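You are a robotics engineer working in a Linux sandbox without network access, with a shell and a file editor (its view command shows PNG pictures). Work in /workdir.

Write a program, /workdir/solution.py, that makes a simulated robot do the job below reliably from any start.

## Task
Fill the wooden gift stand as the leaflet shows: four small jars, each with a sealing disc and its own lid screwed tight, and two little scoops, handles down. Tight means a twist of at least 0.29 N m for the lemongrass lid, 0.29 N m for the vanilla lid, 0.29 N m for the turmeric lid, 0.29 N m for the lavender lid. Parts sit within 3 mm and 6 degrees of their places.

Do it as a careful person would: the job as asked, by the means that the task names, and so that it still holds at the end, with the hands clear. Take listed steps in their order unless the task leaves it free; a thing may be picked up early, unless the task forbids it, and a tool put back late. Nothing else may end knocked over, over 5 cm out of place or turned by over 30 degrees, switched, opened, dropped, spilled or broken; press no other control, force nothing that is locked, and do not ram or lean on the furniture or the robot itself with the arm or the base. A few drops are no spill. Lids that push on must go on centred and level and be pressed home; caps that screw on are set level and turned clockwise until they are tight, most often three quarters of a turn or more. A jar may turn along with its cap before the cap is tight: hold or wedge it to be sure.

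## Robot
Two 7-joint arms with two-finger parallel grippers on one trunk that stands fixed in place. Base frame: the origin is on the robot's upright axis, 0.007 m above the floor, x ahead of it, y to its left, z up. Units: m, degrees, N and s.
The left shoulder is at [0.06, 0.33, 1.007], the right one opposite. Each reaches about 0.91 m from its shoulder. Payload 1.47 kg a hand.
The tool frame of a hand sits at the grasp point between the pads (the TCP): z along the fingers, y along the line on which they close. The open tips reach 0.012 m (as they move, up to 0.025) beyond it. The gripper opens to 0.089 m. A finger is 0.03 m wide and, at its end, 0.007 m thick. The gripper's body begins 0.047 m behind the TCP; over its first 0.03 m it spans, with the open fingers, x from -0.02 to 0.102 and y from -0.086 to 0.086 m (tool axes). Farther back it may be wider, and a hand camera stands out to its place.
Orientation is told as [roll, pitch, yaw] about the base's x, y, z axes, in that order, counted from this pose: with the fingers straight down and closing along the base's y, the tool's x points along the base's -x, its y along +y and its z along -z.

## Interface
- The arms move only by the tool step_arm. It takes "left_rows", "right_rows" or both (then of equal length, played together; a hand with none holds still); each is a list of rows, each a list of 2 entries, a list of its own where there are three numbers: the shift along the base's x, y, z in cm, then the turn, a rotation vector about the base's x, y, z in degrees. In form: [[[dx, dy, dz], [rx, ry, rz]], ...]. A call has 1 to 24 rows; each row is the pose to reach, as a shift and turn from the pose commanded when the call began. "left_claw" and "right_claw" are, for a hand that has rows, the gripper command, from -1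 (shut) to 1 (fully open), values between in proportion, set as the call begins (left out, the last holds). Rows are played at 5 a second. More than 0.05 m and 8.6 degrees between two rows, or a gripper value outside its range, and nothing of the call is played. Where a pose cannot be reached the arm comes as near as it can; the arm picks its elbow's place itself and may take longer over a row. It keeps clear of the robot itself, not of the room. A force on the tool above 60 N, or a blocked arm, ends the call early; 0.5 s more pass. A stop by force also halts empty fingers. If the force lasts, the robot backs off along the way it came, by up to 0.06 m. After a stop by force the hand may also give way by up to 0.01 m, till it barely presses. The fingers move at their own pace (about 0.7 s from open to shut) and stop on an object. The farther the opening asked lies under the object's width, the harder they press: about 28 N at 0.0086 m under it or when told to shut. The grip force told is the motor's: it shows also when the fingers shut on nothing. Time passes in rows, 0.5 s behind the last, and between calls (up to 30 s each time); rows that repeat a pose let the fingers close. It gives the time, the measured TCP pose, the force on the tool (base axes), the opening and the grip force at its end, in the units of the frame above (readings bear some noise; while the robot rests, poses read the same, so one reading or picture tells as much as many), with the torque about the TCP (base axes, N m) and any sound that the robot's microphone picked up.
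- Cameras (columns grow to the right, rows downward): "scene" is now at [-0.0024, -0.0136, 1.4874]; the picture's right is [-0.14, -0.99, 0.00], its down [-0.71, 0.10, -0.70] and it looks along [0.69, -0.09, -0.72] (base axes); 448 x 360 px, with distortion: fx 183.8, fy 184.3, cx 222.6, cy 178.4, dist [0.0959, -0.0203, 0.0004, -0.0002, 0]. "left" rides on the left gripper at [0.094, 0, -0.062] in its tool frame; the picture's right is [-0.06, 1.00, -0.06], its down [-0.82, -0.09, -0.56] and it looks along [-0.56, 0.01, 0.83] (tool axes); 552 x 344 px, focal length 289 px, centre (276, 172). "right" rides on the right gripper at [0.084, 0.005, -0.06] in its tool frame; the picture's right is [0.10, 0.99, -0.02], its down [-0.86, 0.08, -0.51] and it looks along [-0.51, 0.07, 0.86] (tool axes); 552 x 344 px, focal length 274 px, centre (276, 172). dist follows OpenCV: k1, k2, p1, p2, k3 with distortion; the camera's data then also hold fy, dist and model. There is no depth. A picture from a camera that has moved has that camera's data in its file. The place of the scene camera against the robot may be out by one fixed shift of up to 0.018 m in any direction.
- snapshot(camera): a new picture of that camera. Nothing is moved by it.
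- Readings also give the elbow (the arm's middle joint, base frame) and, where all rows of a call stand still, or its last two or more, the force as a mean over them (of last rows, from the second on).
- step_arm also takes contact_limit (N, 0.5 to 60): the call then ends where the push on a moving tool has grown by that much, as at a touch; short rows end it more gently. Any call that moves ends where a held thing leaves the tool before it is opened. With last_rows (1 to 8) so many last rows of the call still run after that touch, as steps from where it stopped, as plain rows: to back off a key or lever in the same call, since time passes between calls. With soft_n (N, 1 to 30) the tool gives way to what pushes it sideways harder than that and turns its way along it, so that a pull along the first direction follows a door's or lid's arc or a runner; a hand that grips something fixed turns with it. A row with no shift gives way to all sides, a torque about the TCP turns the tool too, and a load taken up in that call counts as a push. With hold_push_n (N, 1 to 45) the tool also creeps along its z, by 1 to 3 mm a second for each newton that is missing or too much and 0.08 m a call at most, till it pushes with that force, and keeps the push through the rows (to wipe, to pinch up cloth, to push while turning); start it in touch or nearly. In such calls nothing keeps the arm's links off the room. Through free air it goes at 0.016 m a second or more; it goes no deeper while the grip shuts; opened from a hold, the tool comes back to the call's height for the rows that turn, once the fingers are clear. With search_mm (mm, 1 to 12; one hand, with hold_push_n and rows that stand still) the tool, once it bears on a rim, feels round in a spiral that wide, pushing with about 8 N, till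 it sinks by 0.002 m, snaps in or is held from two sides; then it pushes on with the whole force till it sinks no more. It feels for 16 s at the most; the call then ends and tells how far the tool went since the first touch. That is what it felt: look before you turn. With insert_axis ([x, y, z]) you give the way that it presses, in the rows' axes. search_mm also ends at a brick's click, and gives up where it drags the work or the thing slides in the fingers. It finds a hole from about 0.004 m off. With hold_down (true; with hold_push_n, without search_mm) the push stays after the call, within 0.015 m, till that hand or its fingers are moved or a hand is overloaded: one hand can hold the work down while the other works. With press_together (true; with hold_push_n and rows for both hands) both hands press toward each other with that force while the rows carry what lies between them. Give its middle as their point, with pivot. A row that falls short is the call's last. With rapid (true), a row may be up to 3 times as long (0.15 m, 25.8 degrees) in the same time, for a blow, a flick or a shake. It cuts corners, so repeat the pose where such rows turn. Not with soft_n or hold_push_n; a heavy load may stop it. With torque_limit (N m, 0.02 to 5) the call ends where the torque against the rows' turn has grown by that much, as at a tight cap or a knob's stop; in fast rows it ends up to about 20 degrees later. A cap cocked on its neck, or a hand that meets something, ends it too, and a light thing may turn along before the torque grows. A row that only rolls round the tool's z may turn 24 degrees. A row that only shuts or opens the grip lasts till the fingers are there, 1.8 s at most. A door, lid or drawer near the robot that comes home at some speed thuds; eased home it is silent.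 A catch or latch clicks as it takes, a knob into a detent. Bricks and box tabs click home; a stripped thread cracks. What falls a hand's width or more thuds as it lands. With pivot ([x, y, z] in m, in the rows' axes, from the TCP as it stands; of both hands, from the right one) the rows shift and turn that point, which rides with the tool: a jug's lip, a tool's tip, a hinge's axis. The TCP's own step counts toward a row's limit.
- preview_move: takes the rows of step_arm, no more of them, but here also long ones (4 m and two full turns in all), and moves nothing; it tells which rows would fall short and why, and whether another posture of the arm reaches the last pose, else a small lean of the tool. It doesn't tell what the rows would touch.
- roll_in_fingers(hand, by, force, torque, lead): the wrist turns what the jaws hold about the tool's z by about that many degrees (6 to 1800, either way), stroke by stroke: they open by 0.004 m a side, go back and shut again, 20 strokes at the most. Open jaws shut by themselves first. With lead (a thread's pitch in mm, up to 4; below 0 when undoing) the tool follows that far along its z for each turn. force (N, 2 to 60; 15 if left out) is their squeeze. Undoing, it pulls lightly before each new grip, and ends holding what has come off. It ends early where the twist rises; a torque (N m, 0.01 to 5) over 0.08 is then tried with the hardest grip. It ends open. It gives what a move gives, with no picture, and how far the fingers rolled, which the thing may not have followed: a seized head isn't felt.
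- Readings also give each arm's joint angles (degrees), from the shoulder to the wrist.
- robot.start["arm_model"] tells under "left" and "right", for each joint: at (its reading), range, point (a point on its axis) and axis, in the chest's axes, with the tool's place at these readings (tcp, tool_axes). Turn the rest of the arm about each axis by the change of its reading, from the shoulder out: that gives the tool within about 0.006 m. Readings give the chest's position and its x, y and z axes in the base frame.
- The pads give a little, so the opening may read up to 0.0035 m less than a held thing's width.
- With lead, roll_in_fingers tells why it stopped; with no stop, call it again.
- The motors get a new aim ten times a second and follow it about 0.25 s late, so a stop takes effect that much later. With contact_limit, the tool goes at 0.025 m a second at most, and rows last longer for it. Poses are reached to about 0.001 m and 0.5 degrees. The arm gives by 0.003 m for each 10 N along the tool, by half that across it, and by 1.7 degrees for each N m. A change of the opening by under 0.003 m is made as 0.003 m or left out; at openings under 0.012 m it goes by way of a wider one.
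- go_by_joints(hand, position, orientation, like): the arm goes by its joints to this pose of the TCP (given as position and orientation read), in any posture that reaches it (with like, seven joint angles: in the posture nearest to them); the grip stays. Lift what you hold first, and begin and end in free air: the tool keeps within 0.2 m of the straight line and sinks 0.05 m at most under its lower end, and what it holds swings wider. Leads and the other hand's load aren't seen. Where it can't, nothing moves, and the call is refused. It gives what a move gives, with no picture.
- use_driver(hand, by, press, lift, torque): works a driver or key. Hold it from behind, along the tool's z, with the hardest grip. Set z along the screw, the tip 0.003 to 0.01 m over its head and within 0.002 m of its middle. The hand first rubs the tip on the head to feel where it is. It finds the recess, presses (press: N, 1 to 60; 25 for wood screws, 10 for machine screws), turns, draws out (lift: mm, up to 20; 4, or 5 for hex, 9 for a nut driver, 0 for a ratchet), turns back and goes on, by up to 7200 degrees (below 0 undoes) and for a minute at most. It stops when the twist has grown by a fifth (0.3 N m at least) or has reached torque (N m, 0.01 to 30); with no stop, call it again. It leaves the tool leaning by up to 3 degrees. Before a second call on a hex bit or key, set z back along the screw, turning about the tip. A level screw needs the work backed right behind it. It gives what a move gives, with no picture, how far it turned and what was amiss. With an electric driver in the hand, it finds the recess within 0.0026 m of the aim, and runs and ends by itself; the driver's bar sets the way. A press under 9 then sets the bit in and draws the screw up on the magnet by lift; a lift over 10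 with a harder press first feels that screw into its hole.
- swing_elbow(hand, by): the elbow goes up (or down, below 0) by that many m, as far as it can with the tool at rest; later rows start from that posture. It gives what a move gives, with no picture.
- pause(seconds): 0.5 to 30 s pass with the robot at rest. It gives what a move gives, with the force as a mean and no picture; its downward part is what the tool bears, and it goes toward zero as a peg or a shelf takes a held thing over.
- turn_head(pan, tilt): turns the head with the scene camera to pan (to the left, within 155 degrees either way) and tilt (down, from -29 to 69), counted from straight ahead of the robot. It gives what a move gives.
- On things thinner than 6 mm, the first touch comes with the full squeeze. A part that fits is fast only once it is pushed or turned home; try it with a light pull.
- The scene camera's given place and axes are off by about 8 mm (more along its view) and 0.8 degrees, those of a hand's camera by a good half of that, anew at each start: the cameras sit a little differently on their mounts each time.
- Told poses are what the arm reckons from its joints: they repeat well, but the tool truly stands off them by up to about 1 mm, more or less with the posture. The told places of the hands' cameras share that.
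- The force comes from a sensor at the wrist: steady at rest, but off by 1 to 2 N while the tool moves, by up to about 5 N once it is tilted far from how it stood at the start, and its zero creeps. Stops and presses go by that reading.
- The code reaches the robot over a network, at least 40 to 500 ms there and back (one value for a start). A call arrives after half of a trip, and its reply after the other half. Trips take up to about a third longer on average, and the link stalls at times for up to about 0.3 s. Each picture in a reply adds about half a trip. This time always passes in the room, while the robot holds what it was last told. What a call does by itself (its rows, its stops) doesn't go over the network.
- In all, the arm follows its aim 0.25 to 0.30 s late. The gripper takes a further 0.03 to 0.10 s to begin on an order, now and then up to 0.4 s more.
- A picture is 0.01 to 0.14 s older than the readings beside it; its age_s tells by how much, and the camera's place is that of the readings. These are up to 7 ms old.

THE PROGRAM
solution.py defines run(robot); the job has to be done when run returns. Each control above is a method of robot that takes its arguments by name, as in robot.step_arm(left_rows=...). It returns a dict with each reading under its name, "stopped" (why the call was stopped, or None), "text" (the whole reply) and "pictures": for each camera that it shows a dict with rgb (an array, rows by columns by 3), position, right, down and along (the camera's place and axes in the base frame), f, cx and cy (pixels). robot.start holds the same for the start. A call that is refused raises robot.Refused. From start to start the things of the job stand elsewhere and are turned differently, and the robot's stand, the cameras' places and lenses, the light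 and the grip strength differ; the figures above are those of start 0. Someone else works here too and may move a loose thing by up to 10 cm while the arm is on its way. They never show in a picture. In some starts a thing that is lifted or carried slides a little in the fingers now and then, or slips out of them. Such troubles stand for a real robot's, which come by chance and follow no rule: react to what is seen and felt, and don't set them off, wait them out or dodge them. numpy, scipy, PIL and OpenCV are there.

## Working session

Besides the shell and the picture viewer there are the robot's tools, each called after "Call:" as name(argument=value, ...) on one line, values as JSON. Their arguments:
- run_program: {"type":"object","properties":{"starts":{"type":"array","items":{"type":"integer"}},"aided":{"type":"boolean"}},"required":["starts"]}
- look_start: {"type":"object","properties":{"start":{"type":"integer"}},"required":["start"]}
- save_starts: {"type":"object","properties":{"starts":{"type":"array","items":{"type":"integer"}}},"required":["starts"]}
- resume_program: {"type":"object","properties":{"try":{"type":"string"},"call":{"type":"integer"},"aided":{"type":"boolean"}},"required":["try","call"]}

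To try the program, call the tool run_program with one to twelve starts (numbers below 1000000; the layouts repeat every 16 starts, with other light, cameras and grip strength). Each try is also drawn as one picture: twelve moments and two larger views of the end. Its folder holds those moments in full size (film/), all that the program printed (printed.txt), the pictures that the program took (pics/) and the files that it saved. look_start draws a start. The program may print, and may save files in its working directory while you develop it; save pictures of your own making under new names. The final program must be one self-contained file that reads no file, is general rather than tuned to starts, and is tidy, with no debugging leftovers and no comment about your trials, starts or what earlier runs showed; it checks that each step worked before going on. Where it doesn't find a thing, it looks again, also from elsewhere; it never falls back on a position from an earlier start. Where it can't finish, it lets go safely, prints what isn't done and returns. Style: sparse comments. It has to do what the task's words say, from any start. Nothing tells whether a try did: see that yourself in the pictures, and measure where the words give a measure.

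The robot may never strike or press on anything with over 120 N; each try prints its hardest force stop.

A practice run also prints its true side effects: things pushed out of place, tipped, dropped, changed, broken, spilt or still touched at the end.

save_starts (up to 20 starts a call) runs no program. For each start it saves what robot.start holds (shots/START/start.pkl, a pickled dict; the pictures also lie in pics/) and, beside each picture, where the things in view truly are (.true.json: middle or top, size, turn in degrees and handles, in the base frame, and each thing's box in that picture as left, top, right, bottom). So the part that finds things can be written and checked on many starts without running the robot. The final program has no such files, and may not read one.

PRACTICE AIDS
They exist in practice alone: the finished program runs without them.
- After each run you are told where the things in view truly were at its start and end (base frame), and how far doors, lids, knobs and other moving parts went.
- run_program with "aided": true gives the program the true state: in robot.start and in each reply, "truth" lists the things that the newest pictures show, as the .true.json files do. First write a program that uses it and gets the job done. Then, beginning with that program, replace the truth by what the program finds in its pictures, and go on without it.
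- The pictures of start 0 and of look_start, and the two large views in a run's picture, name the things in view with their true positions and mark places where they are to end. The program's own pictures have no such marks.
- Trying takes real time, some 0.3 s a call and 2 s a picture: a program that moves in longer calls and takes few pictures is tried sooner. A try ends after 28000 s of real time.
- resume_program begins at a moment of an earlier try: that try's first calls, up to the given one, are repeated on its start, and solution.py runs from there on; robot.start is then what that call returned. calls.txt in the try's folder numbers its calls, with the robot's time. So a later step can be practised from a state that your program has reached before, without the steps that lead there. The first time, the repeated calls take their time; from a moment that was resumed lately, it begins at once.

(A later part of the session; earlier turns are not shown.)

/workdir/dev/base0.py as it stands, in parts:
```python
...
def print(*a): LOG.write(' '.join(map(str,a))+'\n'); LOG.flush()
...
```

```bash
cd /workdir && cat build.sh && wc -l src/*.py dev/*.py && cat src/a_core.py
```

```text
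#!/bin/bash
# build.sh final | build.sh dev [extra.py]
cd /workdir
if [ "$1" = final ]; then cat src/*.py | grep -v '#DBG' > solution.py; else cat src/*.py dev/hooks.py $2 > solution.py; fi
(cat src/*.py; printf '\ndef note(*a): pass\ndef true_err(*a): return ""\n') > dev/lib.py
python3 -m py_compile solution.py
  219 src/a_core.py
  239 src/b_vision.py
   43 src/c_room.py
    1 src/d_job.py
   55 dev/base0.py
   53 dev/collect.py
   53 dev/hooks.py
  505 dev/lib.py
   12 dev/tile.py
 1180 total
"""Fills the gift stand in the leaflet's order: jars, sealing discs, lids, scoops."""
from dataclasses import dataclass, field
from functools import lru_cache
from itertools import permutations, product

import cv2
import numpy as np
from scipy.ndimage import gaussian_filter1d, maximum_filter
from scipy.optimize import least_squares, linear_sum_assignment
from scipy.spatial.transform import Rotation

UP = np.array([0.0, 0.0, 1.0])
SIDES = ("left", "right")
FLAVOURS = ("lemongrass", "vanilla", "turmeric", "lavender")

# Dimensions of the kit, in metres.
RADIUS = {"jar": 0.027, "disc": 0.025, "lid": 0.0285, "scoop": 0.0095}
HEIGHT = {"jar": 0.046, "disc": 0.0092, "lid": 0.013, "scoop": 0.070}
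STAND_HALF, STAND_HEIGHT = np.array([0.12, 0.09]), 0.018
POCKET_AT, POCKET_RADIUS, POCKET_DEPTH = 0.0425, 0.0276, 0.012
DOT_RADIUS, DOT_DEPTH = 0.020, 0.0115
HOLE_AT, HOLE_RADIUS = 0.105, 0.008
LEAFLET_WIDTH, LEAFLET_DEPTH, LEAFLET_HEIGHT = 0.42, 0.186, 0.265
BOARD_HEIGHT = 0.008
WORKTOP_GUESS = 0.9

FULL_OPENING = 0.089
UPPER_ARM, FOREARM, WRIST_OFFSET, HAND_LENGTH = 0.2977, 0.351, 0.076, 0.2468


class Trouble(Exception):
    """A step did not work."""


def unit(v):
    return v / max(np.linalg.norm(v), 1e-9)


def flat(v):
    return np.array([v[0], v[1], 0.0])


def gap(a, b):
    return float(np.hypot(a[0] - b[0], a[1] - b[1]))


def heading(yaw):
    return np.array([np.cos(np.radians(yaw)), np.sin(np.radians(yaw)), 0.0])


def bearing(v):
    return float(np.degrees(np.arctan2(v[1], v[0])))


def angle(a, b):
    return float(np.degrees(np.arccos(np.clip(unit(a) @ unit(b), -1, 1))))


def turn(rotvec):
    return Rotation.from_rotvec(rotvec, degrees=True).as_matrix()


def rotvec(R):
    return Rotation.from_matrix(R).as_rotvec(degrees=True)


def align(a, b):
    return turn(unit(np.cross(a, b)) * angle(a, b))


def attitude(yaw, tilt, spin=0.0):
    """Tool axes with the fingers leaning by tilt toward yaw, the camera on that side."""
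    return Rotation.from_euler("ZYZ", [yaw, -tilt, spin], degrees=True).as_matrix() * [1, -1, -1]


def between(a, b, share):
    return a[0] + (b[0] - a[0]) * share, turn(rotvec(b[1] @ a[1].T) * share) @ a[1]


def raised(pose, by):
    return pose[0] + by * UP, pose[1]


def tip_reach(opening):
    """How far the fingertips stand beyond the TCP; they swing on 55 mm links."""
    return np.sqrt(0.055 ** 2 - (opening / 2 - 0.009) ** 2) - 0.030


def finger_boxes(opening):
    y, z = opening / 2, tip_reach(opening)
    boxes = [((-0.015, 0.015), (y, y + 0.007), (z - 0.038, z)),
             ((-0.009, 0.009), (y + 0.004, y + 0.0125), (z - 0.042, z - 0.008)),
             ((-0.014, 0.014), (y + 0.002, y + 0.018), (z - 0.058, z - 0.042))]
    return boxes + [(bx, (-by[1], -by[0]), bz) for bx, by, bz in boxes]


@lru_cache(maxsize=None)
def hand_points(opening_mm):
    """Points on the hand in its tool frame, each with the room it needs."""
    opening = opening_mm / 1000

    def box(spans, step, room):
        axes = [np.linspace(a, b, int(np.ceil((b - a) / step)) + 1) for a, b in spans]
        return [(*q, room) for q in product(*axes) if any(c in span for c, span in zip(q, spans))]

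    points = [q for spans in finger_boxes(opening) for q in box(spans, 0.008, 0.0)]
    y, z = opening / 2, tip_reach(opening)
    for sign, share in product((-1, 1), np.linspace(0, 1, 7)):
        points.append((0, sign * (y + 0.011 + 0.031 * share), z - 0.047 - 0.028 * share, 0.010))
    points += box(((-0.022, 0.022), (-0.052, 0.052), (-0.09, -0.047)), 0.015, 0.004)
    points += box(((-0.035, 0.035), (-0.048, 0.048), (-0.15, -0.09)), 0.025, 0.006)
    points += box(((-0.055, -0.03), (-0.015, 0.015), (-0.12, -0.08)), 0.015, 0.004)
    points += box(((0.075, 0.112), (-0.018, 0.018), (-0.095, -0.058)), 0.013, 0.004)
    points += [(0, 0, -back, 0.058) for back in np.arange(0.16, 0.29, 0.03)]
    return np.array(points)


class Arm:
    def __init__(self, robot, readings, side):
        self.robot, self.readings, self.side = robot, readings, side
        model = robot.start["arm_model"][side]
        self.shoulder = np.array(readings["chest position"]) + model["point"][0]
        self.roll_sense = np.sign(np.dot(model["axis"][6], model["tool_axes"][2]))
        self.aim, self.aim_trust = self.pose, 1
        self.camera_fix = np.zeros(6)
        self.load = None
        sign = 1 if side == "left" else -1
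        self.rest = (self.shoulder + [0.30, sign * 0.08, 0.21], attitude(0, 5))

    def read(self, name):
        return np.array(self.readings[f"{self.side}_{name}"], float)

    @property
    def pose(self):
        R = Rotation.from_euler("xyz", self.read("orientation"), degrees=True).as_matrix()
        return self.read("position"), R * [-1, 1, -1]

    @property
    def opening(self):
        return float(self.read("grip_width"))

    @property
    def squeeze(self):
        return float(self.read("gripper_force"))

    def bearing_of(self, point):
        return bearing(point - self.shoulder)

    def posture(self, pose):
        """With the elbow up: wrist, elbow and a cost that grows toward the arm's limits."""
        p, R = pose
        z = R[:, 2]
        flange = p - HAND_LENGTH * z
        fore = unit(flat(flange - self.shoulder)) - 0.5 * UP
        offset = np.zeros(3)
        for _ in range(6):
            offset = unit(offset + unit(fore - z * (fore @ z)))
            wrist = flange - WRIST_OFFSET * offset
            span = np.linalg.norm(wrist - self.shoulder)
            line = (wrist - self.shoulder) / span
            along = min((span ** 2 + UPPER_ARM ** 2 - FOREARM ** 2) / (2 * span), UPPER_ARM)
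            rise = np.sqrt(max(UPPER_ARM ** 2 - along ** 2, 0))
            elbow = self.shoulder + along * line + rise * unit(UP - line * line[2])
            fore = unit(wrist - elbow)
            fore = unit(fore - 0.226 * unit(UP - fore * fore[2]))
        bend = angle(fore, z)
        twist = angle(z - fore * (fore @ z), fore * fore[2] - UP)
        roll = angle(offset, R[:, 0])
        if not 0.2 < span < 0.640 or bend < 12 or twist > 145 or roll > 160:
            return wrist, elbow, np.inf
        cost = (max(span - 0.615, 0) / 0.012) ** 2 + (max(32 - bend, 0) / 12) ** 2
        return wrist, elbow, cost + (max(twist - 100, 0) / 30) ** 2 + (max(roll - 130, 0) / 20) ** 2

    def strain(self, pose):
        return self.posture(pose)[2]

    def call(self, control, **arguments):
        try:
            reply = getattr(self.robot, control)(**arguments)
        except self.robot.Refused as refusal:
            raise Trouble(f"{control} was refused: {refusal}") from None
        self.readings.update(reply)
        return reply

    def rebase(self):
        self.aim, self.aim_trust = self.pose, 1

    def play(self, poses, opening=None, **options):
        """Runs the tool through poses. Returns why it stopped early, or None."""
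        for first in range(0, len(poses), 24):
            batch = poses[first:first + 24]
            p0, R0 = self.aim
            options[f"{self.side}_rows"] = [[(100 * (p - p0)).tolist(), rotvec(R @ R0.T).tolist()]
                                            for p, R in batch]
            if opening is not None:
                options[f"{self.side}_claw"] = float(np.clip(2 * opening / FULL_OPENING - 1, -1, 1))
            stopped = self.call("step_arm", **options)["stopped"]
            if stopped:
                self.rebase()
                return stopped
            self.aim = batch[-1]
        # The commanded pose is not told: after a stop it is averaged from the readings.
        if np.linalg.norm(self.read("contact_force")) < 3:
            self.aim_trust = min(self.aim_trust + 1, 6)
            self.aim = between(self.aim, self.pose, 1 / self.aim_trust)
        return None

    def move(self, *goals, step=0.04, **options):
        poses, here = [], self.aim
        for goal in goals:
            count = max(np.linalg.norm(goal[0] - here[0]) / step,
                        np.linalg.norm(rotvec(goal[1] @ here[1].T)) / 7.0, 1)
            shares = np.linspace(0, 1, int(np.ceil(count)) + 1)[1:]
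            poses += [between(here, goal, s) for s in shares]
            here = goal
        return self.play(poses + poses[-1:], **options)

    def grip(self, opening):
        return self.play([self.aim] * 2, opening)
```

```bash
cd /workdir && cat src/b_vision.py src/c_room.py
```

```text
class View:
    """A picture from a hand's camera."""

    def __init__(self, arm, picture):
        self.arm, self.tool = arm, arm.pose
        self.rgb = picture["rgb"].astype(np.float32)
        self.told_place = np.array(picture["position"], float)
        self.told_axes = np.stack([picture["right"], picture["down"], picture["along"]], 1)
        self.focal, self.centre = picture["f"], np.array([picture["cx"], picture["cy"]])
        self.correct(arm.camera_fix)
        self.free = np.ones(self.rgb.shape[:2], np.uint8)
        for spans in finger_boxes(arm.opening):
            self.hide(self.tool[0] + np.array(list(product(*spans))) @ self.tool[1].T)

    def correct(self, fix):
        self.place = self.told_place + self.told_axes @ fix[:3]
        self.axes = self.told_axes @ turn(fix[3:])

    def hide(self, corners):
        outline = cv2.convexHull(np.round(self.project(corners)).astype(np.int32))
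        cv2.fillConvexPoly(self.free, outline, 0)
        cv2.polylines(self.free, [outline], True, 0, 7)

    def project(self, points):
        local = (points - self.place) @ self.axes
        pixels = self.centre + self.focal * local[..., :2] / np.maximum(local[..., 2:], 0.005)
        return np.clip(pixels, -5000, 5000)

    def sample(self, points, image=None):
        """Colours at a grid of points, and which of the points are in view."""
        at = self.project(points).astype(np.float32)
        image = self.rgb if image is None else image
        colours = cv2.remap(image, at, None, cv2.INTER_LINEAR, borderMode=cv2.BORDER_REPLICATE)
        return colours, cv2.remap(self.free, at, None, cv2.INTER_NEAREST) > 0


def spokes(axis=UP, count=72):
    turns = np.linspace(0, 2 * np.pi, count, endpoint=False)
    return np.stack([np.cos(turns), np.sin(turns), 0 * turns], 1) @ align(UP, axis).T


def polar(centre, radii, axis=UP):
    return centre + spokes(axis)[:, None] * np.asarray(radii)[None, :, None]


def colour_of(view, centre, inner, outer, axis=UP):
    colours, seen = view.sample(polar(centre, np.linspace(inner, outer, 6), axis))
    return np.median(colours[seen], 0) if seen.mean() > 0.3 else None


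def tint(rgb):
    """Red against green and yellow against blue, whatever the brightness."""
    log = np.log(np.asarray(rgb) + 6.0)
    return np.stack([log[..., 0] - log[..., 1], (log[..., 0] + log[..., 1]) / 2 - log[..., 2]], -1)


class Plan:
    """A view redrawn as from straight above on a level plane, a millimetre to the pixel."""

    def __init__(self, view, centre, half):
        steps = np.arange(-round(half * 1000), round(half * 1000) + 1) / 1000
        x, y = np.meshgrid(steps, steps, indexing="ij")
        self.points = centre + np.stack([x, y, 0 * x], -1)
        colours, seen = view.sample(self.points)
        self.seen = cv2.erode(seen.astype(np.float32), np.ones((3, 3)))
        log = cv2.GaussianBlur(np.log(colours + 12), (0, 0), 0.8)
        gx, gy = np.gradient(log, axis=(0, 1))
        weight = self.seen / ((gx * gx + gy * gy).sum(-1) + 0.04 ** 2)
        self.edges = ((gx * gx - gy * gy).sum(-1) * weight, 2 * (gx * gy).sum(-1) * weight)

    def rings(self, radius, width=0.8):
        """For each pixel, how much of a circle of this radius about it runs along edges."""
        steps = np.arange(-int(radius * 1000) - 4, int(radius * 1000) + 5)
        x, y = np.meshgrid(steps, steps, indexing="ij")
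        band = np.exp(-0.5 * ((np.hypot(x, y) - radius * 1000) / width) ** 2)
        band /= band.sum()
        twice = 2 * np.arctan2(y, x)

        def spread(image, kernel):
            return cv2.filter2D(image, -1, kernel.astype(np.float32), borderType=cv2.BORDER_CONSTANT)

        score = spread(self.edges[0], band * np.cos(twice)) + spread(self.edges[1], band * np.sin(twice))
        return score / np.maximum(spread(self.seen, band), 0.7)

    def peaks(self, score, least, apart=15):
        tops = np.argwhere((score == maximum_filter(score, 2 * apart + 1)) & (score > least))
        return sorted(((float(score[i, j]), self.points[i, j]) for i, j in tops), key=lambda t: -t[0])


def edge_rays(view, centre, radius, reach, axis=UP):
    """Sight lines to the edge that runs nearest to a circle."""
    offsets = np.arange(-reach - 0.001, reach + 0.00101, 0.0001)
    colours, seen = view.sample(polar(centre, radius + offsets, axis))
    pixel = np.linalg.norm(centre - view.place) / view.focal
    slope = gaussian_filter1d(colours, 0.5 * pixel / 0.0001, axis=1, order=1, mode="nearest")
    strength = np.linalg.norm(gaussian_filter1d(slope, 0.7, axis=0, mode="wrap"), axis=-1)
    crest = (strength >= np.roll(strength, 1, 1)) & (strength > np.roll(strength, -1, 1))
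    merit = strength * crest * (abs(offsets) <= reach) * np.exp(-0.5 * (offsets / reach) ** 2)
    good = seen.all(1) & (merit.max(1) * pixel / 0.0001 > 3)
    points = centre + spokes(axis) * (radius + offsets[merit.argmax(1)])[:, None]
    return points[good] - view.place


@dataclass
class Ring:
    centre: np.ndarray
    radius: float
    axis: np.ndarray
    support: float = 0.0


def fit_ring(views, centre, radius, axis=UP, slack=(0.0, 0.002, 0.0), reach=0.003):
    """Fits a circle to edges. slack: how far its height, radius and lean may be out."""
    scale = np.array([0.02, 0.02, slack[0], slack[1], slack[2], slack[2]])

    def ring_at(x):
        d = x * scale
        return Ring(centre + d[:3], radius + d[3], turn([d[4], d[5], 0]) @ axis)

    def misses(x):
        ring, out = ring_at(x), []
        for view, rays in zip(views, sights):
            to = ring.centre - view.place
            hits = rays * (to @ ring.axis / (rays @ ring.axis))[:, None]
            out.append((np.linalg.norm(hits - to, axis=1) - ring.radius) * view.focal / np.linalg.norm(to))
        return np.concatenate(out)

    x = np.zeros(6)
    for within, spread in ((reach, 1.5), (max(reach * 0.6, 0.0012), 0.7), (0.0012, 0.4)):
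        ring = ring_at(x)
        sights = [edge_rays(view, ring.centre, ring.radius, within, ring.axis) for view in views]
        if sum(map(len, sights)) < 16:
            return ring
        x = least_squares(lambda x: np.r_[misses(x), 0.4 * x], x, loss="cauchy", f_scale=spread,
                          max_nfev=25).x
    ring = ring_at(x)
    ring.support = float((abs(misses(x)) < 0.7).sum()) / (72 * len(views))
    return ring


@dataclass
class Stand:
    centre: np.ndarray
    yaw: float
    corners: dict = field(default_factory=dict)

    def at(self, x, y, z=0.0):
        return self.centre + x * heading(self.yaw) + y * heading(self.yaw + 90) + z * UP

    def pocket(self, flavour):
        return self.at(*(POCKET_AT * np.array(self.corners[flavour])))

    def hole(self, end):
        return self.at(end * HOLE_AT, 0)

    def local(self, points):
        return (points - self.centre) @ turn(self.yaw * UP)

    @property
    def table(self):
        return self.centre[2] - STAND_HEIGHT


CORNERS = list(product((-1, 1), (-1, 1)))
EMPTY_MARKS = ([((POCKET_AT * i, POCKET_AT * j, -DOT_DEPTH), DOT_RADIUS) for i, j in CORNERS]
               + [((POCKET_AT * i, POCKET_AT * j, 0), POCKET_RADIUS) for i, j in CORNERS]
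               + [((HOLE_AT * end, 0, 0), HOLE_RADIUS) for end in (-1, 1)])


def spot_empty_stand(view, centre):
    """Four dots on a square with a hole to either side."""
    plan = Plan(view, centre, 0.33)
    dots = plan.peaks(plan.rings(DOT_RADIUS, 1.0) + 0.5 * maximum_filter(plan.rings(POCKET_RADIUS), 9), 0.6)
    holes = plan.peaks(plan.rings(HOLE_RADIUS), 0.45)
    best, least = None, 3.0

    def match(found, point, within):
        return max([score for score, place in found if gap(place, point) < within], default=0.0)

    for (_, a), (_, b) in permutations(dots[:20], 2):
        if abs(gap(a, b) - 2 * POCKET_AT) < 0.007 and b[1] < a[1]:
            stand = Stand((a + b) / 2 + np.cross(UP, b - a) / 2 + DOT_DEPTH * UP, bearing(b - a))
            scores = [match(dots, stand.at(*mark), 0.008) for mark, _ in EMPTY_MARKS[:4]]
            ends = sum(match(holes, stand.hole(end), 0.016) for end in (-1, 1))
            if min(scores) > 0 and ends > 0 and sum(scores) + ends > least:
                best, least = stand, sum(scores) + ends
    return best


def mark_pixels(view, stand, marks, reach):
    """Where the centres of the stand's round marks appear in a view."""
    found = []
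    for mark, radius in marks:
        ring = fit_ring([view], stand.at(*mark), radius, reach=reach)
        if ring.support > 0.6 and abs(ring.radius / radius - 1) < 0.04 + 10 * reach:
            found.append((view, mark, view.project(ring.centre)))
    return found


def shifted_stand(view, stand):
    """The empty stand, slid to where its dots are in this view."""
    plan = Plan(view, stand.at(0, 0, -DOT_DEPTH), 0.13)
    score = plan.rings(DOT_RADIUS, 1.5)
    total = sum(np.roll(score, np.round(1000 * (stand.centre - stand.at(*mark))[:2]).astype(int), (0, 1))
                for mark, _ in EMPTY_MARKS[:4])[105:156, 105:156]
    i, j = np.unravel_index(total.argmax(), total.shape)
    return Stand(stand.centre + np.array([i - 25, j - 25, 0]) / 1000, stand.yaw)


def calibrate(views, stand):
    """Solves for the camera's true seat on its hand together with the pose of the stand."""
    scale = np.array([0.005] * 3 + [0.6] * 3 + [0.03] * 3 + [5.0])

    def apply(x):
        d = x * scale
        for view in views:
            view.correct(d[:6])
        return Stand(stand.centre + d[6:9], stand.yaw + d[9], stand.corners)

    def misses(x):
        moved = apply(x)
        return np.concatenate([view.project(moved.at(*mark)) - pixel for view, mark, pixel in found])

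    x = np.zeros(10)
    for stage in range(3):
        moved = apply(x)
        if stage == 0:
            found = [m for v in views for m in mark_pixels(v, shifted_stand(v, moved), EMPTY_MARKS[:4], 0.004)]
        else:
            found = [m for v in views for m in mark_pixels(v, moved, EMPTY_MARKS, 0.002)]
        if len({id(view) for view, _, _ in found}) < 5:
            raise Trouble("the stand's marks were not seen well enough to set up the camera")
        x = least_squares(lambda x: np.r_[misses(x), 0.3 * x], x, loss="soft_l1", f_scale=0.4).x
    note("calib", len(found), np.round(x * scale, 4), np.median(abs(misses(x))))  #DBG
    if np.median(abs(misses(x))) > 0.45:
        raise Trouble("the views of the stand do not agree")
    return (x * scale)[:6], apply(x)


@dataclass(eq=False)
class Part:
    kind: str
    foot: np.ndarray
    axis: np.ndarray = field(default_factory=UP.copy)
    flavour: str = ""

    @property
    def top(self):
        return self.foot + HEIGHT[self.kind] * self.axis

    def distance(self, points):
        d = points - self.foot
        along = d @ self.axis
        out = np.sqrt(np.maximum((d * d).sum(-1) - along ** 2, 0)) - RADIUS[self.kind]
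        over = abs(along - HEIGHT[self.kind] / 2) - HEIGHT[self.kind] / 2
        return np.hypot(np.maximum(out, 0), np.maximum(over, 0)) + np.minimum(np.maximum(out, over), 0)


@dataclass
class Leaflet:
    corner: np.ndarray
    yaw: float

    def distance(self, points):
        x, y, z = ((points - self.corner) @ turn(self.yaw * UP)).T
        face = (z * LEAFLET_DEPTH - x * LEAFLET_HEIGHT) / np.hypot(LEAFLET_DEPTH, LEAFLET_HEIGHT)
        profile = np.max([face, x - LEAFLET_DEPTH - 0.01, z - LEAFLET_HEIGHT], 0)
        side = np.maximum(-y, y - LEAFLET_WIDTH)
        outside = np.hypot(np.maximum(profile, 0), np.maximum(side, 0))
        return outside + np.minimum(np.maximum(profile, side), 0) - 0.004


def grasp_pose(point, yaw, tilt, width, touch):
    """The pose that holds an upright cylinder with the pads' lowest corner level with point.

    The pads are centred on its axis at the height touch above that corner."""
    R, slope = attitude(yaw, tilt), np.tan(np.radians(max(tilt, 1)))
    back = touch * slope
    ahead = min(touch / slope, 0.03 * np.hypot(1, slope) - back)
    return point - (ahead - back) / 2 * heading(yaw) - R @ [-0.015, 0, tip_reach(width)], R
```

```bash
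cd /workdir && cat dev/hooks.py dev/collect.py dev/tile.py; ls runs runs/011_start4 | head -60
```

```text
# ---------------------------------------------------------------- development only
import pickle, time, traceback
np.set_printoptions(precision=4, suppress=True, linewidth=200)
_LOG = open('log.txt', 'w'); _CALLS = open('mycalls.txt', 'w'); _W = None
def note(*a):
    s = ' '.join(f'{x:.4f}' if isinstance(x, (float, np.floating)) else str(x) for x in a)
    for f in (_LOG, _CALLS): f.write(f'[{_W.n if _W else 0}] {s}\n'); f.flush()
class _Wrap:
    def __init__(s, r):
        s.r = r; s.Refused = r.Refused; s.start = dict(r.start); s.truth = s.start.pop('truth', None) or []; s.n = 0; s.state = {k: v for k, v in s.start.items() if k != 'pictures'}; s.pics = []
        s.known = {}
        for t in s.truth: s.known[t['name']] = t
    def __getattr__(s, name):
        f = getattr(s.r, name)
        def g(**kw):
            o = f(**kw); s.n += 1
            t = o.pop('truth', None)
            if t:
                s.truth = t
                for x in t: s.known[x['name']] = x
            s.state.update({k: v for k, v in o.items() if k not in ('pictures', 'text')})
            if name == 'snapshot':
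                p = o['pictures'][kw['camera']]
                s.pics.append(dict(n=s.n, side=kw['camera'], state=dict(s.state), truth=s.truth, pic=dict(p, rgb=cv2.imencode('.png', p['rgb'])[1])))
                _CALLS.write(f'{s.n} snap {kw["camera"]} #{len(s.pics)-1}\n')
            elif name != 'preview_move':
                h = kw.get('hand') or ('left' if 'left_rows' in kw else 'right'); l = s.state
                near = min(s.truth, key=lambda x: np.linalg.norm(np.array(x['centre']) - l[h + '_position'] + [0, 0, .02]), default=None)
                tr = f"{near['name'][-10:]} {near['centre']} y{near['yaw']:.0f} t{near['tilt']}" if near and np.linalg.norm(np.array(near['centre']) - l[h + '_position']) < .08 else ''
                opts = {k: (len(v) if k.endswith('rows') else np.round(v, 3).tolist()) for k, v in kw.items() if k not in ('hand', 'pivot', 'insert_axis')}
                snd = [x for x in o['text'].split('\n') if not x.startswith(('left', 'right', 'chest', 'head', 'clock', 'stopped'))]
                _CALLS.write(f"{s.n} {l['clock']} {h[0]} {'' if name == 'step_arm' else name} {list(opts.values())} {l[h+'_position']} {l[h+'_orientation']} F{l[h+'_contact_force']} T{l[h+'_wrist_torque'][2]} w{l[h+'_grip_width']}/{l[h+'_gripper_force']} q{[round(q) for q in l[h+'_joint angles']]} {tr} {(o['stopped'] or '')[11:90]} {snd or ''}\n")
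                if snd: note('SOUND', snd)
                if o['stopped'] and 'as much as was asked' not in o['stopped']: note('STOP', o['stopped'][:110])
            _CALLS.flush()
            return o
        return g
def true_err(name, foot):
    c = [x for x in (_W.truth if _W else []) if x['name'].endswith(name) and not x['name'].startswith(('glass', 'shea', 'flour'))]
    if not c: return ''
    x = min(c, key=lambda x: gap(x['centre'], foot))
    return f"ERR {np.round(1000*(np.array(foot)-[*x['centre'][:2], x['foot_top_z'][name=='stand']]),1)} tilt {x['tilt']} {x['name']}"
_run = run
def run(robot):
    global _W
    _W = _Wrap(robot); t = time.time()
    try: (globals().get('dev_run') or _run)(_W)
    except Exception: note('CRASH', traceback.format_exc()); raise
    finally:
        note('END real', round(time.time() - t), 'cpu', round(time.process_time()), 'pics', len(_W.pics))
        pickle.dump(dict(start={k: v for k, v in _W.start.items() if k != 'pictures'}, pics=_W.pics, known=_W.known, extra=globals().get('EXTRA')), open('data.pkl', 'wb'))
EXTRA={}
def dev_run(robot):
    rd=dict(robot.start); arms={s:Arm(robot,rd,s) for s in SIDES}
    tags=EXTRA['tags']=[]
    def snap(a,tag): tags.append(tag); return View(a,a.call('snapshot',camera=a.side)['pictures'][a.side])
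    cam={}
    for s,a in arms.items():
        p,R=a.pose; pic=robot.start['pictures'][s]; cam[s]=(R.T@(pic['position']-p),R.T@pic['along'])
        R1=R@turn(-a.read('joint angles')[6]*a.roll_sense*UP); p1=np.array([p[0],p[1],max(p[2],1.21)])
        a.move((p1,R),(p1,R1),a.rest)
    def lp(a,t,d,yaw,tilt,spin=0,lead=0):
        def f(ti):
            R=attitude(yaw,ti,spin); return (t-R@cam[a.side][1]*d-R@cam[a.side][0],R)
        ti=min(range(0,61,3),key=lambda x:a.strain(f(x))+((x-tilt)/10)**2)
        note('look',a.side,tilt,ti,a.strain(f(ti)))
        return f(ti) if np.isfinite(a.strain(f(ti))) else None
    stand=None; a=arms['right']
    for t in([.6,-.02],[.6,-.15],[.6,.12]):
        c=np.array([*t,WORKTOP_GUESS+.006]); a.move(lp(a,c,.42,10,30)); v=snap(a,'find'); stand=spot_empty_stand(v,c)
        if stand: break
    note('stand',stand,true_err('stand',stand.centre))
    for s in('right','left'):
        a=arms[s]; V=[]; az=a.bearing_of(stand.centre)
        for dy,t,sp,d in[(0,30,0,.3),(0,50,0,.25),(25,30,25,.24),(0,10,95,.26),(0,5,0,.23),(-25,30,-25,.24),(0,10,-95,.26)]:
            P=lp(a,stand.centre,d,az+dy,t,sp)
            if P: a.move(P); V.append(snap(a,'cal')); note('elbow',a.posture(P)[1]-a.read('elbow'))
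        a.camera_fix,stand=calibrate(V,stand); note(s,stand,true_err('stand',stand.centre)); EXTRA[s]=a.camera_fix; EXTRA['stand']=(stand.centre,stand.yaw)
        T=[x for x in robot.start_truth]
        if s=='right':
            for dy in(-.24,-.38):
                c=stand.centre+[0,dy,0]; a.move(lp(a,c,.33,0,30)); snap(a,'rsurvey')
            for x in [x for x in T if x['name'].endswith(('disc','c lid','a lid','r lid','s lid'))][2:]:
                c=np.array([*x['centre'][:2],x['foot_top_z'][0]]); yaw=a.bearing_of(c); P=grasp_pose(c,yaw,25,.05,.008)
                a.move((P[0]+.07*UP-.07*heading(yaw),P[1]),opening=.089); snap(a,'back '+x['name'])
                a.move(raised(P,.04)); snap(a,'hover '+x['name'])
            a.move(raised(a.aim,.1),a.rest)
        else:
            a.move(a.rest)
            for pose in[(np.array([stand.centre[0]-.27,stand.centre[1]+.40,1.22]),attitude(10,50)),(np.array([stand.centre[0]-.15,stand.centre[1]+.40,1.22]),attitude(0,35))]:
                note('strain',a.strain(pose)); a.move(pose); snap(a,'leaflet')
            for dx,dy,z in[(-.1,.3,.31),(0,.22,.28),(-.12,.2,.2),(-.04,.15,.18)]:
                pose=(stand.centre+[dx,dy,z],attitude(0,33)); note('strain',a.strain(pose)); a.move(pose); snap(a,'lsurvey')
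            L=robot.known['jar leaflet']; ly=L['yaw']+90; leaf=Leaflet(np.array([*L['centre'][:2],stand.table])-.0965*heading(ly)-.21*heading(ly+90),ly)
            H=hand_points(89)
            def clear(P): return (leaf.distance(P[0]+H[:,:3]@P[1].T)-H[:,3]).min()
            for x in [x for x in T if x['name'].startswith(('small','little'))]:
                c=np.array([*x['centre'][:2],x['foot_top_z'][0]+(.016 if 'jar' in x['name'] else .04)])
                def poses(yaw,t):
                    P=grasp_pose(c,yaw,t,.05,.015); return [(P[0]+.09*UP-.07*heading(yaw),P[1]),raised(P,.07),P]
                yaw,t=min(product(range(-60,101,10),(15,25,35)),key=lambda k:sum(a.strain(P)+(max(.03-clear(P),0)/.006)**2 for P in poses(*k))+((k[0]-a.bearing_of(c))/60)**2+((k[1]-25)/20)**2)
                Ps=poses(yaw,t); note(x['name'],yaw,t,[round(clear(P),3) for P in Ps],((c-leaf.corner)@turn(ly*UP))[:2])
                via=stand.centre+[-.08,.17,.2]; a.move((via,a.aim[1]),(via,Ps[0][1]),Ps[0]); snap(a,'back '+x['name']); a.move(Ps[1]); snap(a,'hover '+x['name'])
_Wrap.start_truth=property(lambda s:s.r.start['truth'])
import sys,cv2,numpy as np
out,sc,cols=sys.argv[1],float(sys.argv[2]),int(sys.argv[3])
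ims=[]
for f in sys.argv[4:]:
    im=cv2.imread(f)
    if f.endswith('left.png') or f.endswith('right.png'): im=im[::-1,::-1]
    im=cv2.resize(np.ascontiguousarray(im),None,fx=sc,fy=sc,interpolation=cv2.INTER_CUBIC if sc>1 else cv2.INTER_AREA)
    cv2.putText(im,f.split('/')[-1][:-4],(3,12),0,0.45,(0,255,255)); ims.append(im)
H=max(i.shape[0] for i in ims);W=max(i.shape[1] for i in ims)
ims=[np.pad(i,((0,H-i.shape[0]),(0,W-i.shape[1]),(0,0))) for i in ims]
while len(ims)%cols: ims.append(ims[0]*0)
cv2.imwrite(out,np.vstack([np.hstack(ims[i:i+cols]) for i in range(0,len(ims),cols)]))
runs:
002_start0
003_start0
004_start0
005_start0
006_start0
007_start0
008_start0
009_start0
011_start4

runs/011_start4:
calls.txt
data.pkl
film
film.png
log.txt
mycalls.txt
pics
printed.txt
solution.py
```

```bash
cd /workdir && ls runs/011_start4/pics | grep png | tr '\n' ' '; python3 -c "
import pickle
d=pickle.load(open('runs/011_start4/data.pkl','rb'))
for i,t in enumerate(d['extra']['tags']): print(i,d['pics'][i]['n'],t,end=' | ')
print()
for k,v in d['known'].items(): print(k,v)
"
```

```text
000_left.png 000_right.png 000_scene.png 009_right.png 011_right.png 013_right.png 016_right.png 018_right.png 021_right.png 023_right.png 026_right.png 028_right.png 031_right.png 033_right.png 035_right.png 038_right.png 040_right.png 042_right.png 045_right.png 047_right.png 049_right.png 052_right.png 054_right.png 056_right.png 059_right.png 063_left.png 065_left.png 067_left.png 070_left.png 072_left.png 075_left.png 077_left.png 081_left.png 083_left.png 086_left.png 088_left.png 090_left.png 093_left.png 095_left.png 098_left.png 100_left.png 103_left.png 105_left.png 107_left.png 110_left.png 112_left.png 114_left.png 116_left.png 119_left.png 121_left.png 0 6 find | 1 8 cal | 2 10 cal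 | 3 12 cal | 4 14 cal | 5 16 cal | 6 18 cal | 7 20 cal | 8 22 rsurvey | 9 24 rsurvey | 10 26 back sealing disc | 11 28 hover sealing disc | 12 30 back sealing disc | 13 32 hover sealing disc | 14 34 back lemongrass lid | 15 36 hover lemongrass lid | 16 38 back vanilla lid | 17 40 hover vanilla lid | 18 42 back turmeric lid | 19 44 hover turmeric lid | 20 46 back lavender lid | 21 48 hover lavender lid | 22 51 cal | 23 53 cal | 24 55 cal | 25 57 cal | 26 59 cal | 27 61 cal | 28 63 cal | 29 66 leaflet | 30 68 leaflet | 31 70 lsurvey | 32 72 lsurvey | 33 74 lsurvey | 34 76 lsurvey | 35 78 back small lemongrass jar | 36 80 hover small lemongrass jar | 37 82 back small vanilla jar | 38 84 hover small vanilla jar | 39 86 back small turmeric jar | 40 88 hover small turmeric jar | 41 90 back small lavender jar | 42 92 hover small lavender jar | 43 94 back little wooden scoop | 44 96 hover little wooden scoop | 45 98 back little wooden scoop | 46 100 hover little wooden scoop | 
gift stand {'name': 'gift stand', 'centre': [0.677, 0.101, 0.901], 'size': [0.24, 0.18, 0.018], 'yaw': -88.0, 'tilt': 0, 'foot_top_z': [0.892, 0.91]}
small lemongrass jar {'name': 'small lemongrass jar', 'centre': [0.632, 0.417, 0.923], 'size': [0.054, 0.054, 0.046], 'yaw': 175.0, 'tilt': 0, 'foot_top_z': [0.9, 0.946]}
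sealing disc {'name': 'sealing disc', 'centre': [0.64, -0.29, 0.905], 'size': [0.05, 0.05, 0.009], 'yaw': -170.0, 'tilt': 0, 'foot_top_z': [0.9, 0.909]}
small vanilla jar {'name': 'small vanilla jar', 'centre': [0.585, 0.331, 0.923], 'size': [0.054, 0.054, 0.046], 'yaw': 77.0, 'tilt': 0, 'foot_top_z': [0.9, 0.946]}
small turmeric jar {'name': 'small turmeric jar', 'centre': [0.711, 0.432, 0.923], 'size': [0.054, 0.054, 0.046], 'yaw': 9.0, 'tilt': 0, 'foot_top_z': [0.9, 0.946]}
small lavender jar {'name': 'small lavender jar', 'centre': [0.677, 0.352, 0.923], 'size': [0.054, 0.054, 0.046], 'yaw': -170.0, 'tilt': 0, 'foot_top_z': [0.9, 0.946]}
little wooden scoop {'name': 'little wooden scoop', 'centre': [0.694, 0.268, 0.935], 'size': [0.019, 0.019, 0.07], 'yaw': -96.0, 'tilt': 0, 'foot_top_z': [0.9, 0.97]}
lemongrass lid {'name': 'lemongrass lid', 'centre': [0.681, -0.081, 0.906], 'size': [0.057, 0.057, 0.013], 'yaw': 3.0, 'tilt': 0, 'foot_top_z': [0.9, 0.913]}
vanilla lid {'name': 'vanilla lid', 'centre': [0.702, -0.219, 0.906], 'size': [0.057, 0.057, 0.013], 'yaw': -152.0, 'tilt': 0, 'foot_top_z': [0.9, 0.913]}
turmeric lid {'name': 'turmeric lid', 'centre': [0.731, -0.285, 0.906], 'size': [0.057, 0.057, 0.013], 'yaw': 57.0, 'tilt': 0, 'foot_top_z': [0.9, 0.913]}
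lavender lid {'name': 'lavender lid', 'centre': [0.692, -0.147, 0.906], 'size': [0.057, 0.057, 0.013], 'yaw': 136.0, 'tilt': 0, 'foot_top_z': [0.9, 0.913]}
jar leaflet {'name': 'jar leaflet', 'centre': [0.624, 0.695, 1.025], 'size': [0.42, 0.193, 0.265], 'yaw': -87.0, 'tilt': 0, 'foot_top_z': [0.892, 1.158]}
jar lid {'name': 'jar lid', 'centre': [0.812, -0.645, 0.899], 'size': [0.072, 0.072, 0.014], 'yaw': 34.0, 'tilt': 0, 'foot_top_z': [0.892, 0.906]}
jar board {'name': 'jar board', 'centre': [0.656, 0.353, 0.9], 'size': [0.22, 0.17, 0.016], 'yaw': -93.0, 'tilt': 0, 'foot_top_z': [0.892, 0.908]}
lid board {'name': 'lid board', 'centre': [0.66, -0.185, 0.896], 'size': [0.265, 0.15, 0.008], 'yaw': -80.0, 'tilt': 0, 'foot_top_z': [0.892, 0.9]}
tare key {'name': 'tare key', 'centre': [0.884, 0.192, 0.956], 'handles': [[0.883, 0.192, 0.958]], 'moves': 'slides', 'axis': [0.49, 0.26, -0.83], 'now': -0.0, 'shut_open': [0.0, 0.002]}
```

```bash
cd /workdir/runs/011_start4/pics && python3 ../../../dev/tile.py /tmp/a.png 1 3 081_left.png 083_left.png 086_left.png 088_left.png 090_left.png 093_left.png 095_left.png 098_left.png 105_left.png 107_left.png 114_left.png 116_left.png && python3 ../../../dev/tile.py /tmp/b.png 1 3 009_right.png 028_right.png 031_right.png 033_right.png 035_right.png 042_right.png 045_right.png 052_right.png 054_right.png
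```

```text
(no output)
```

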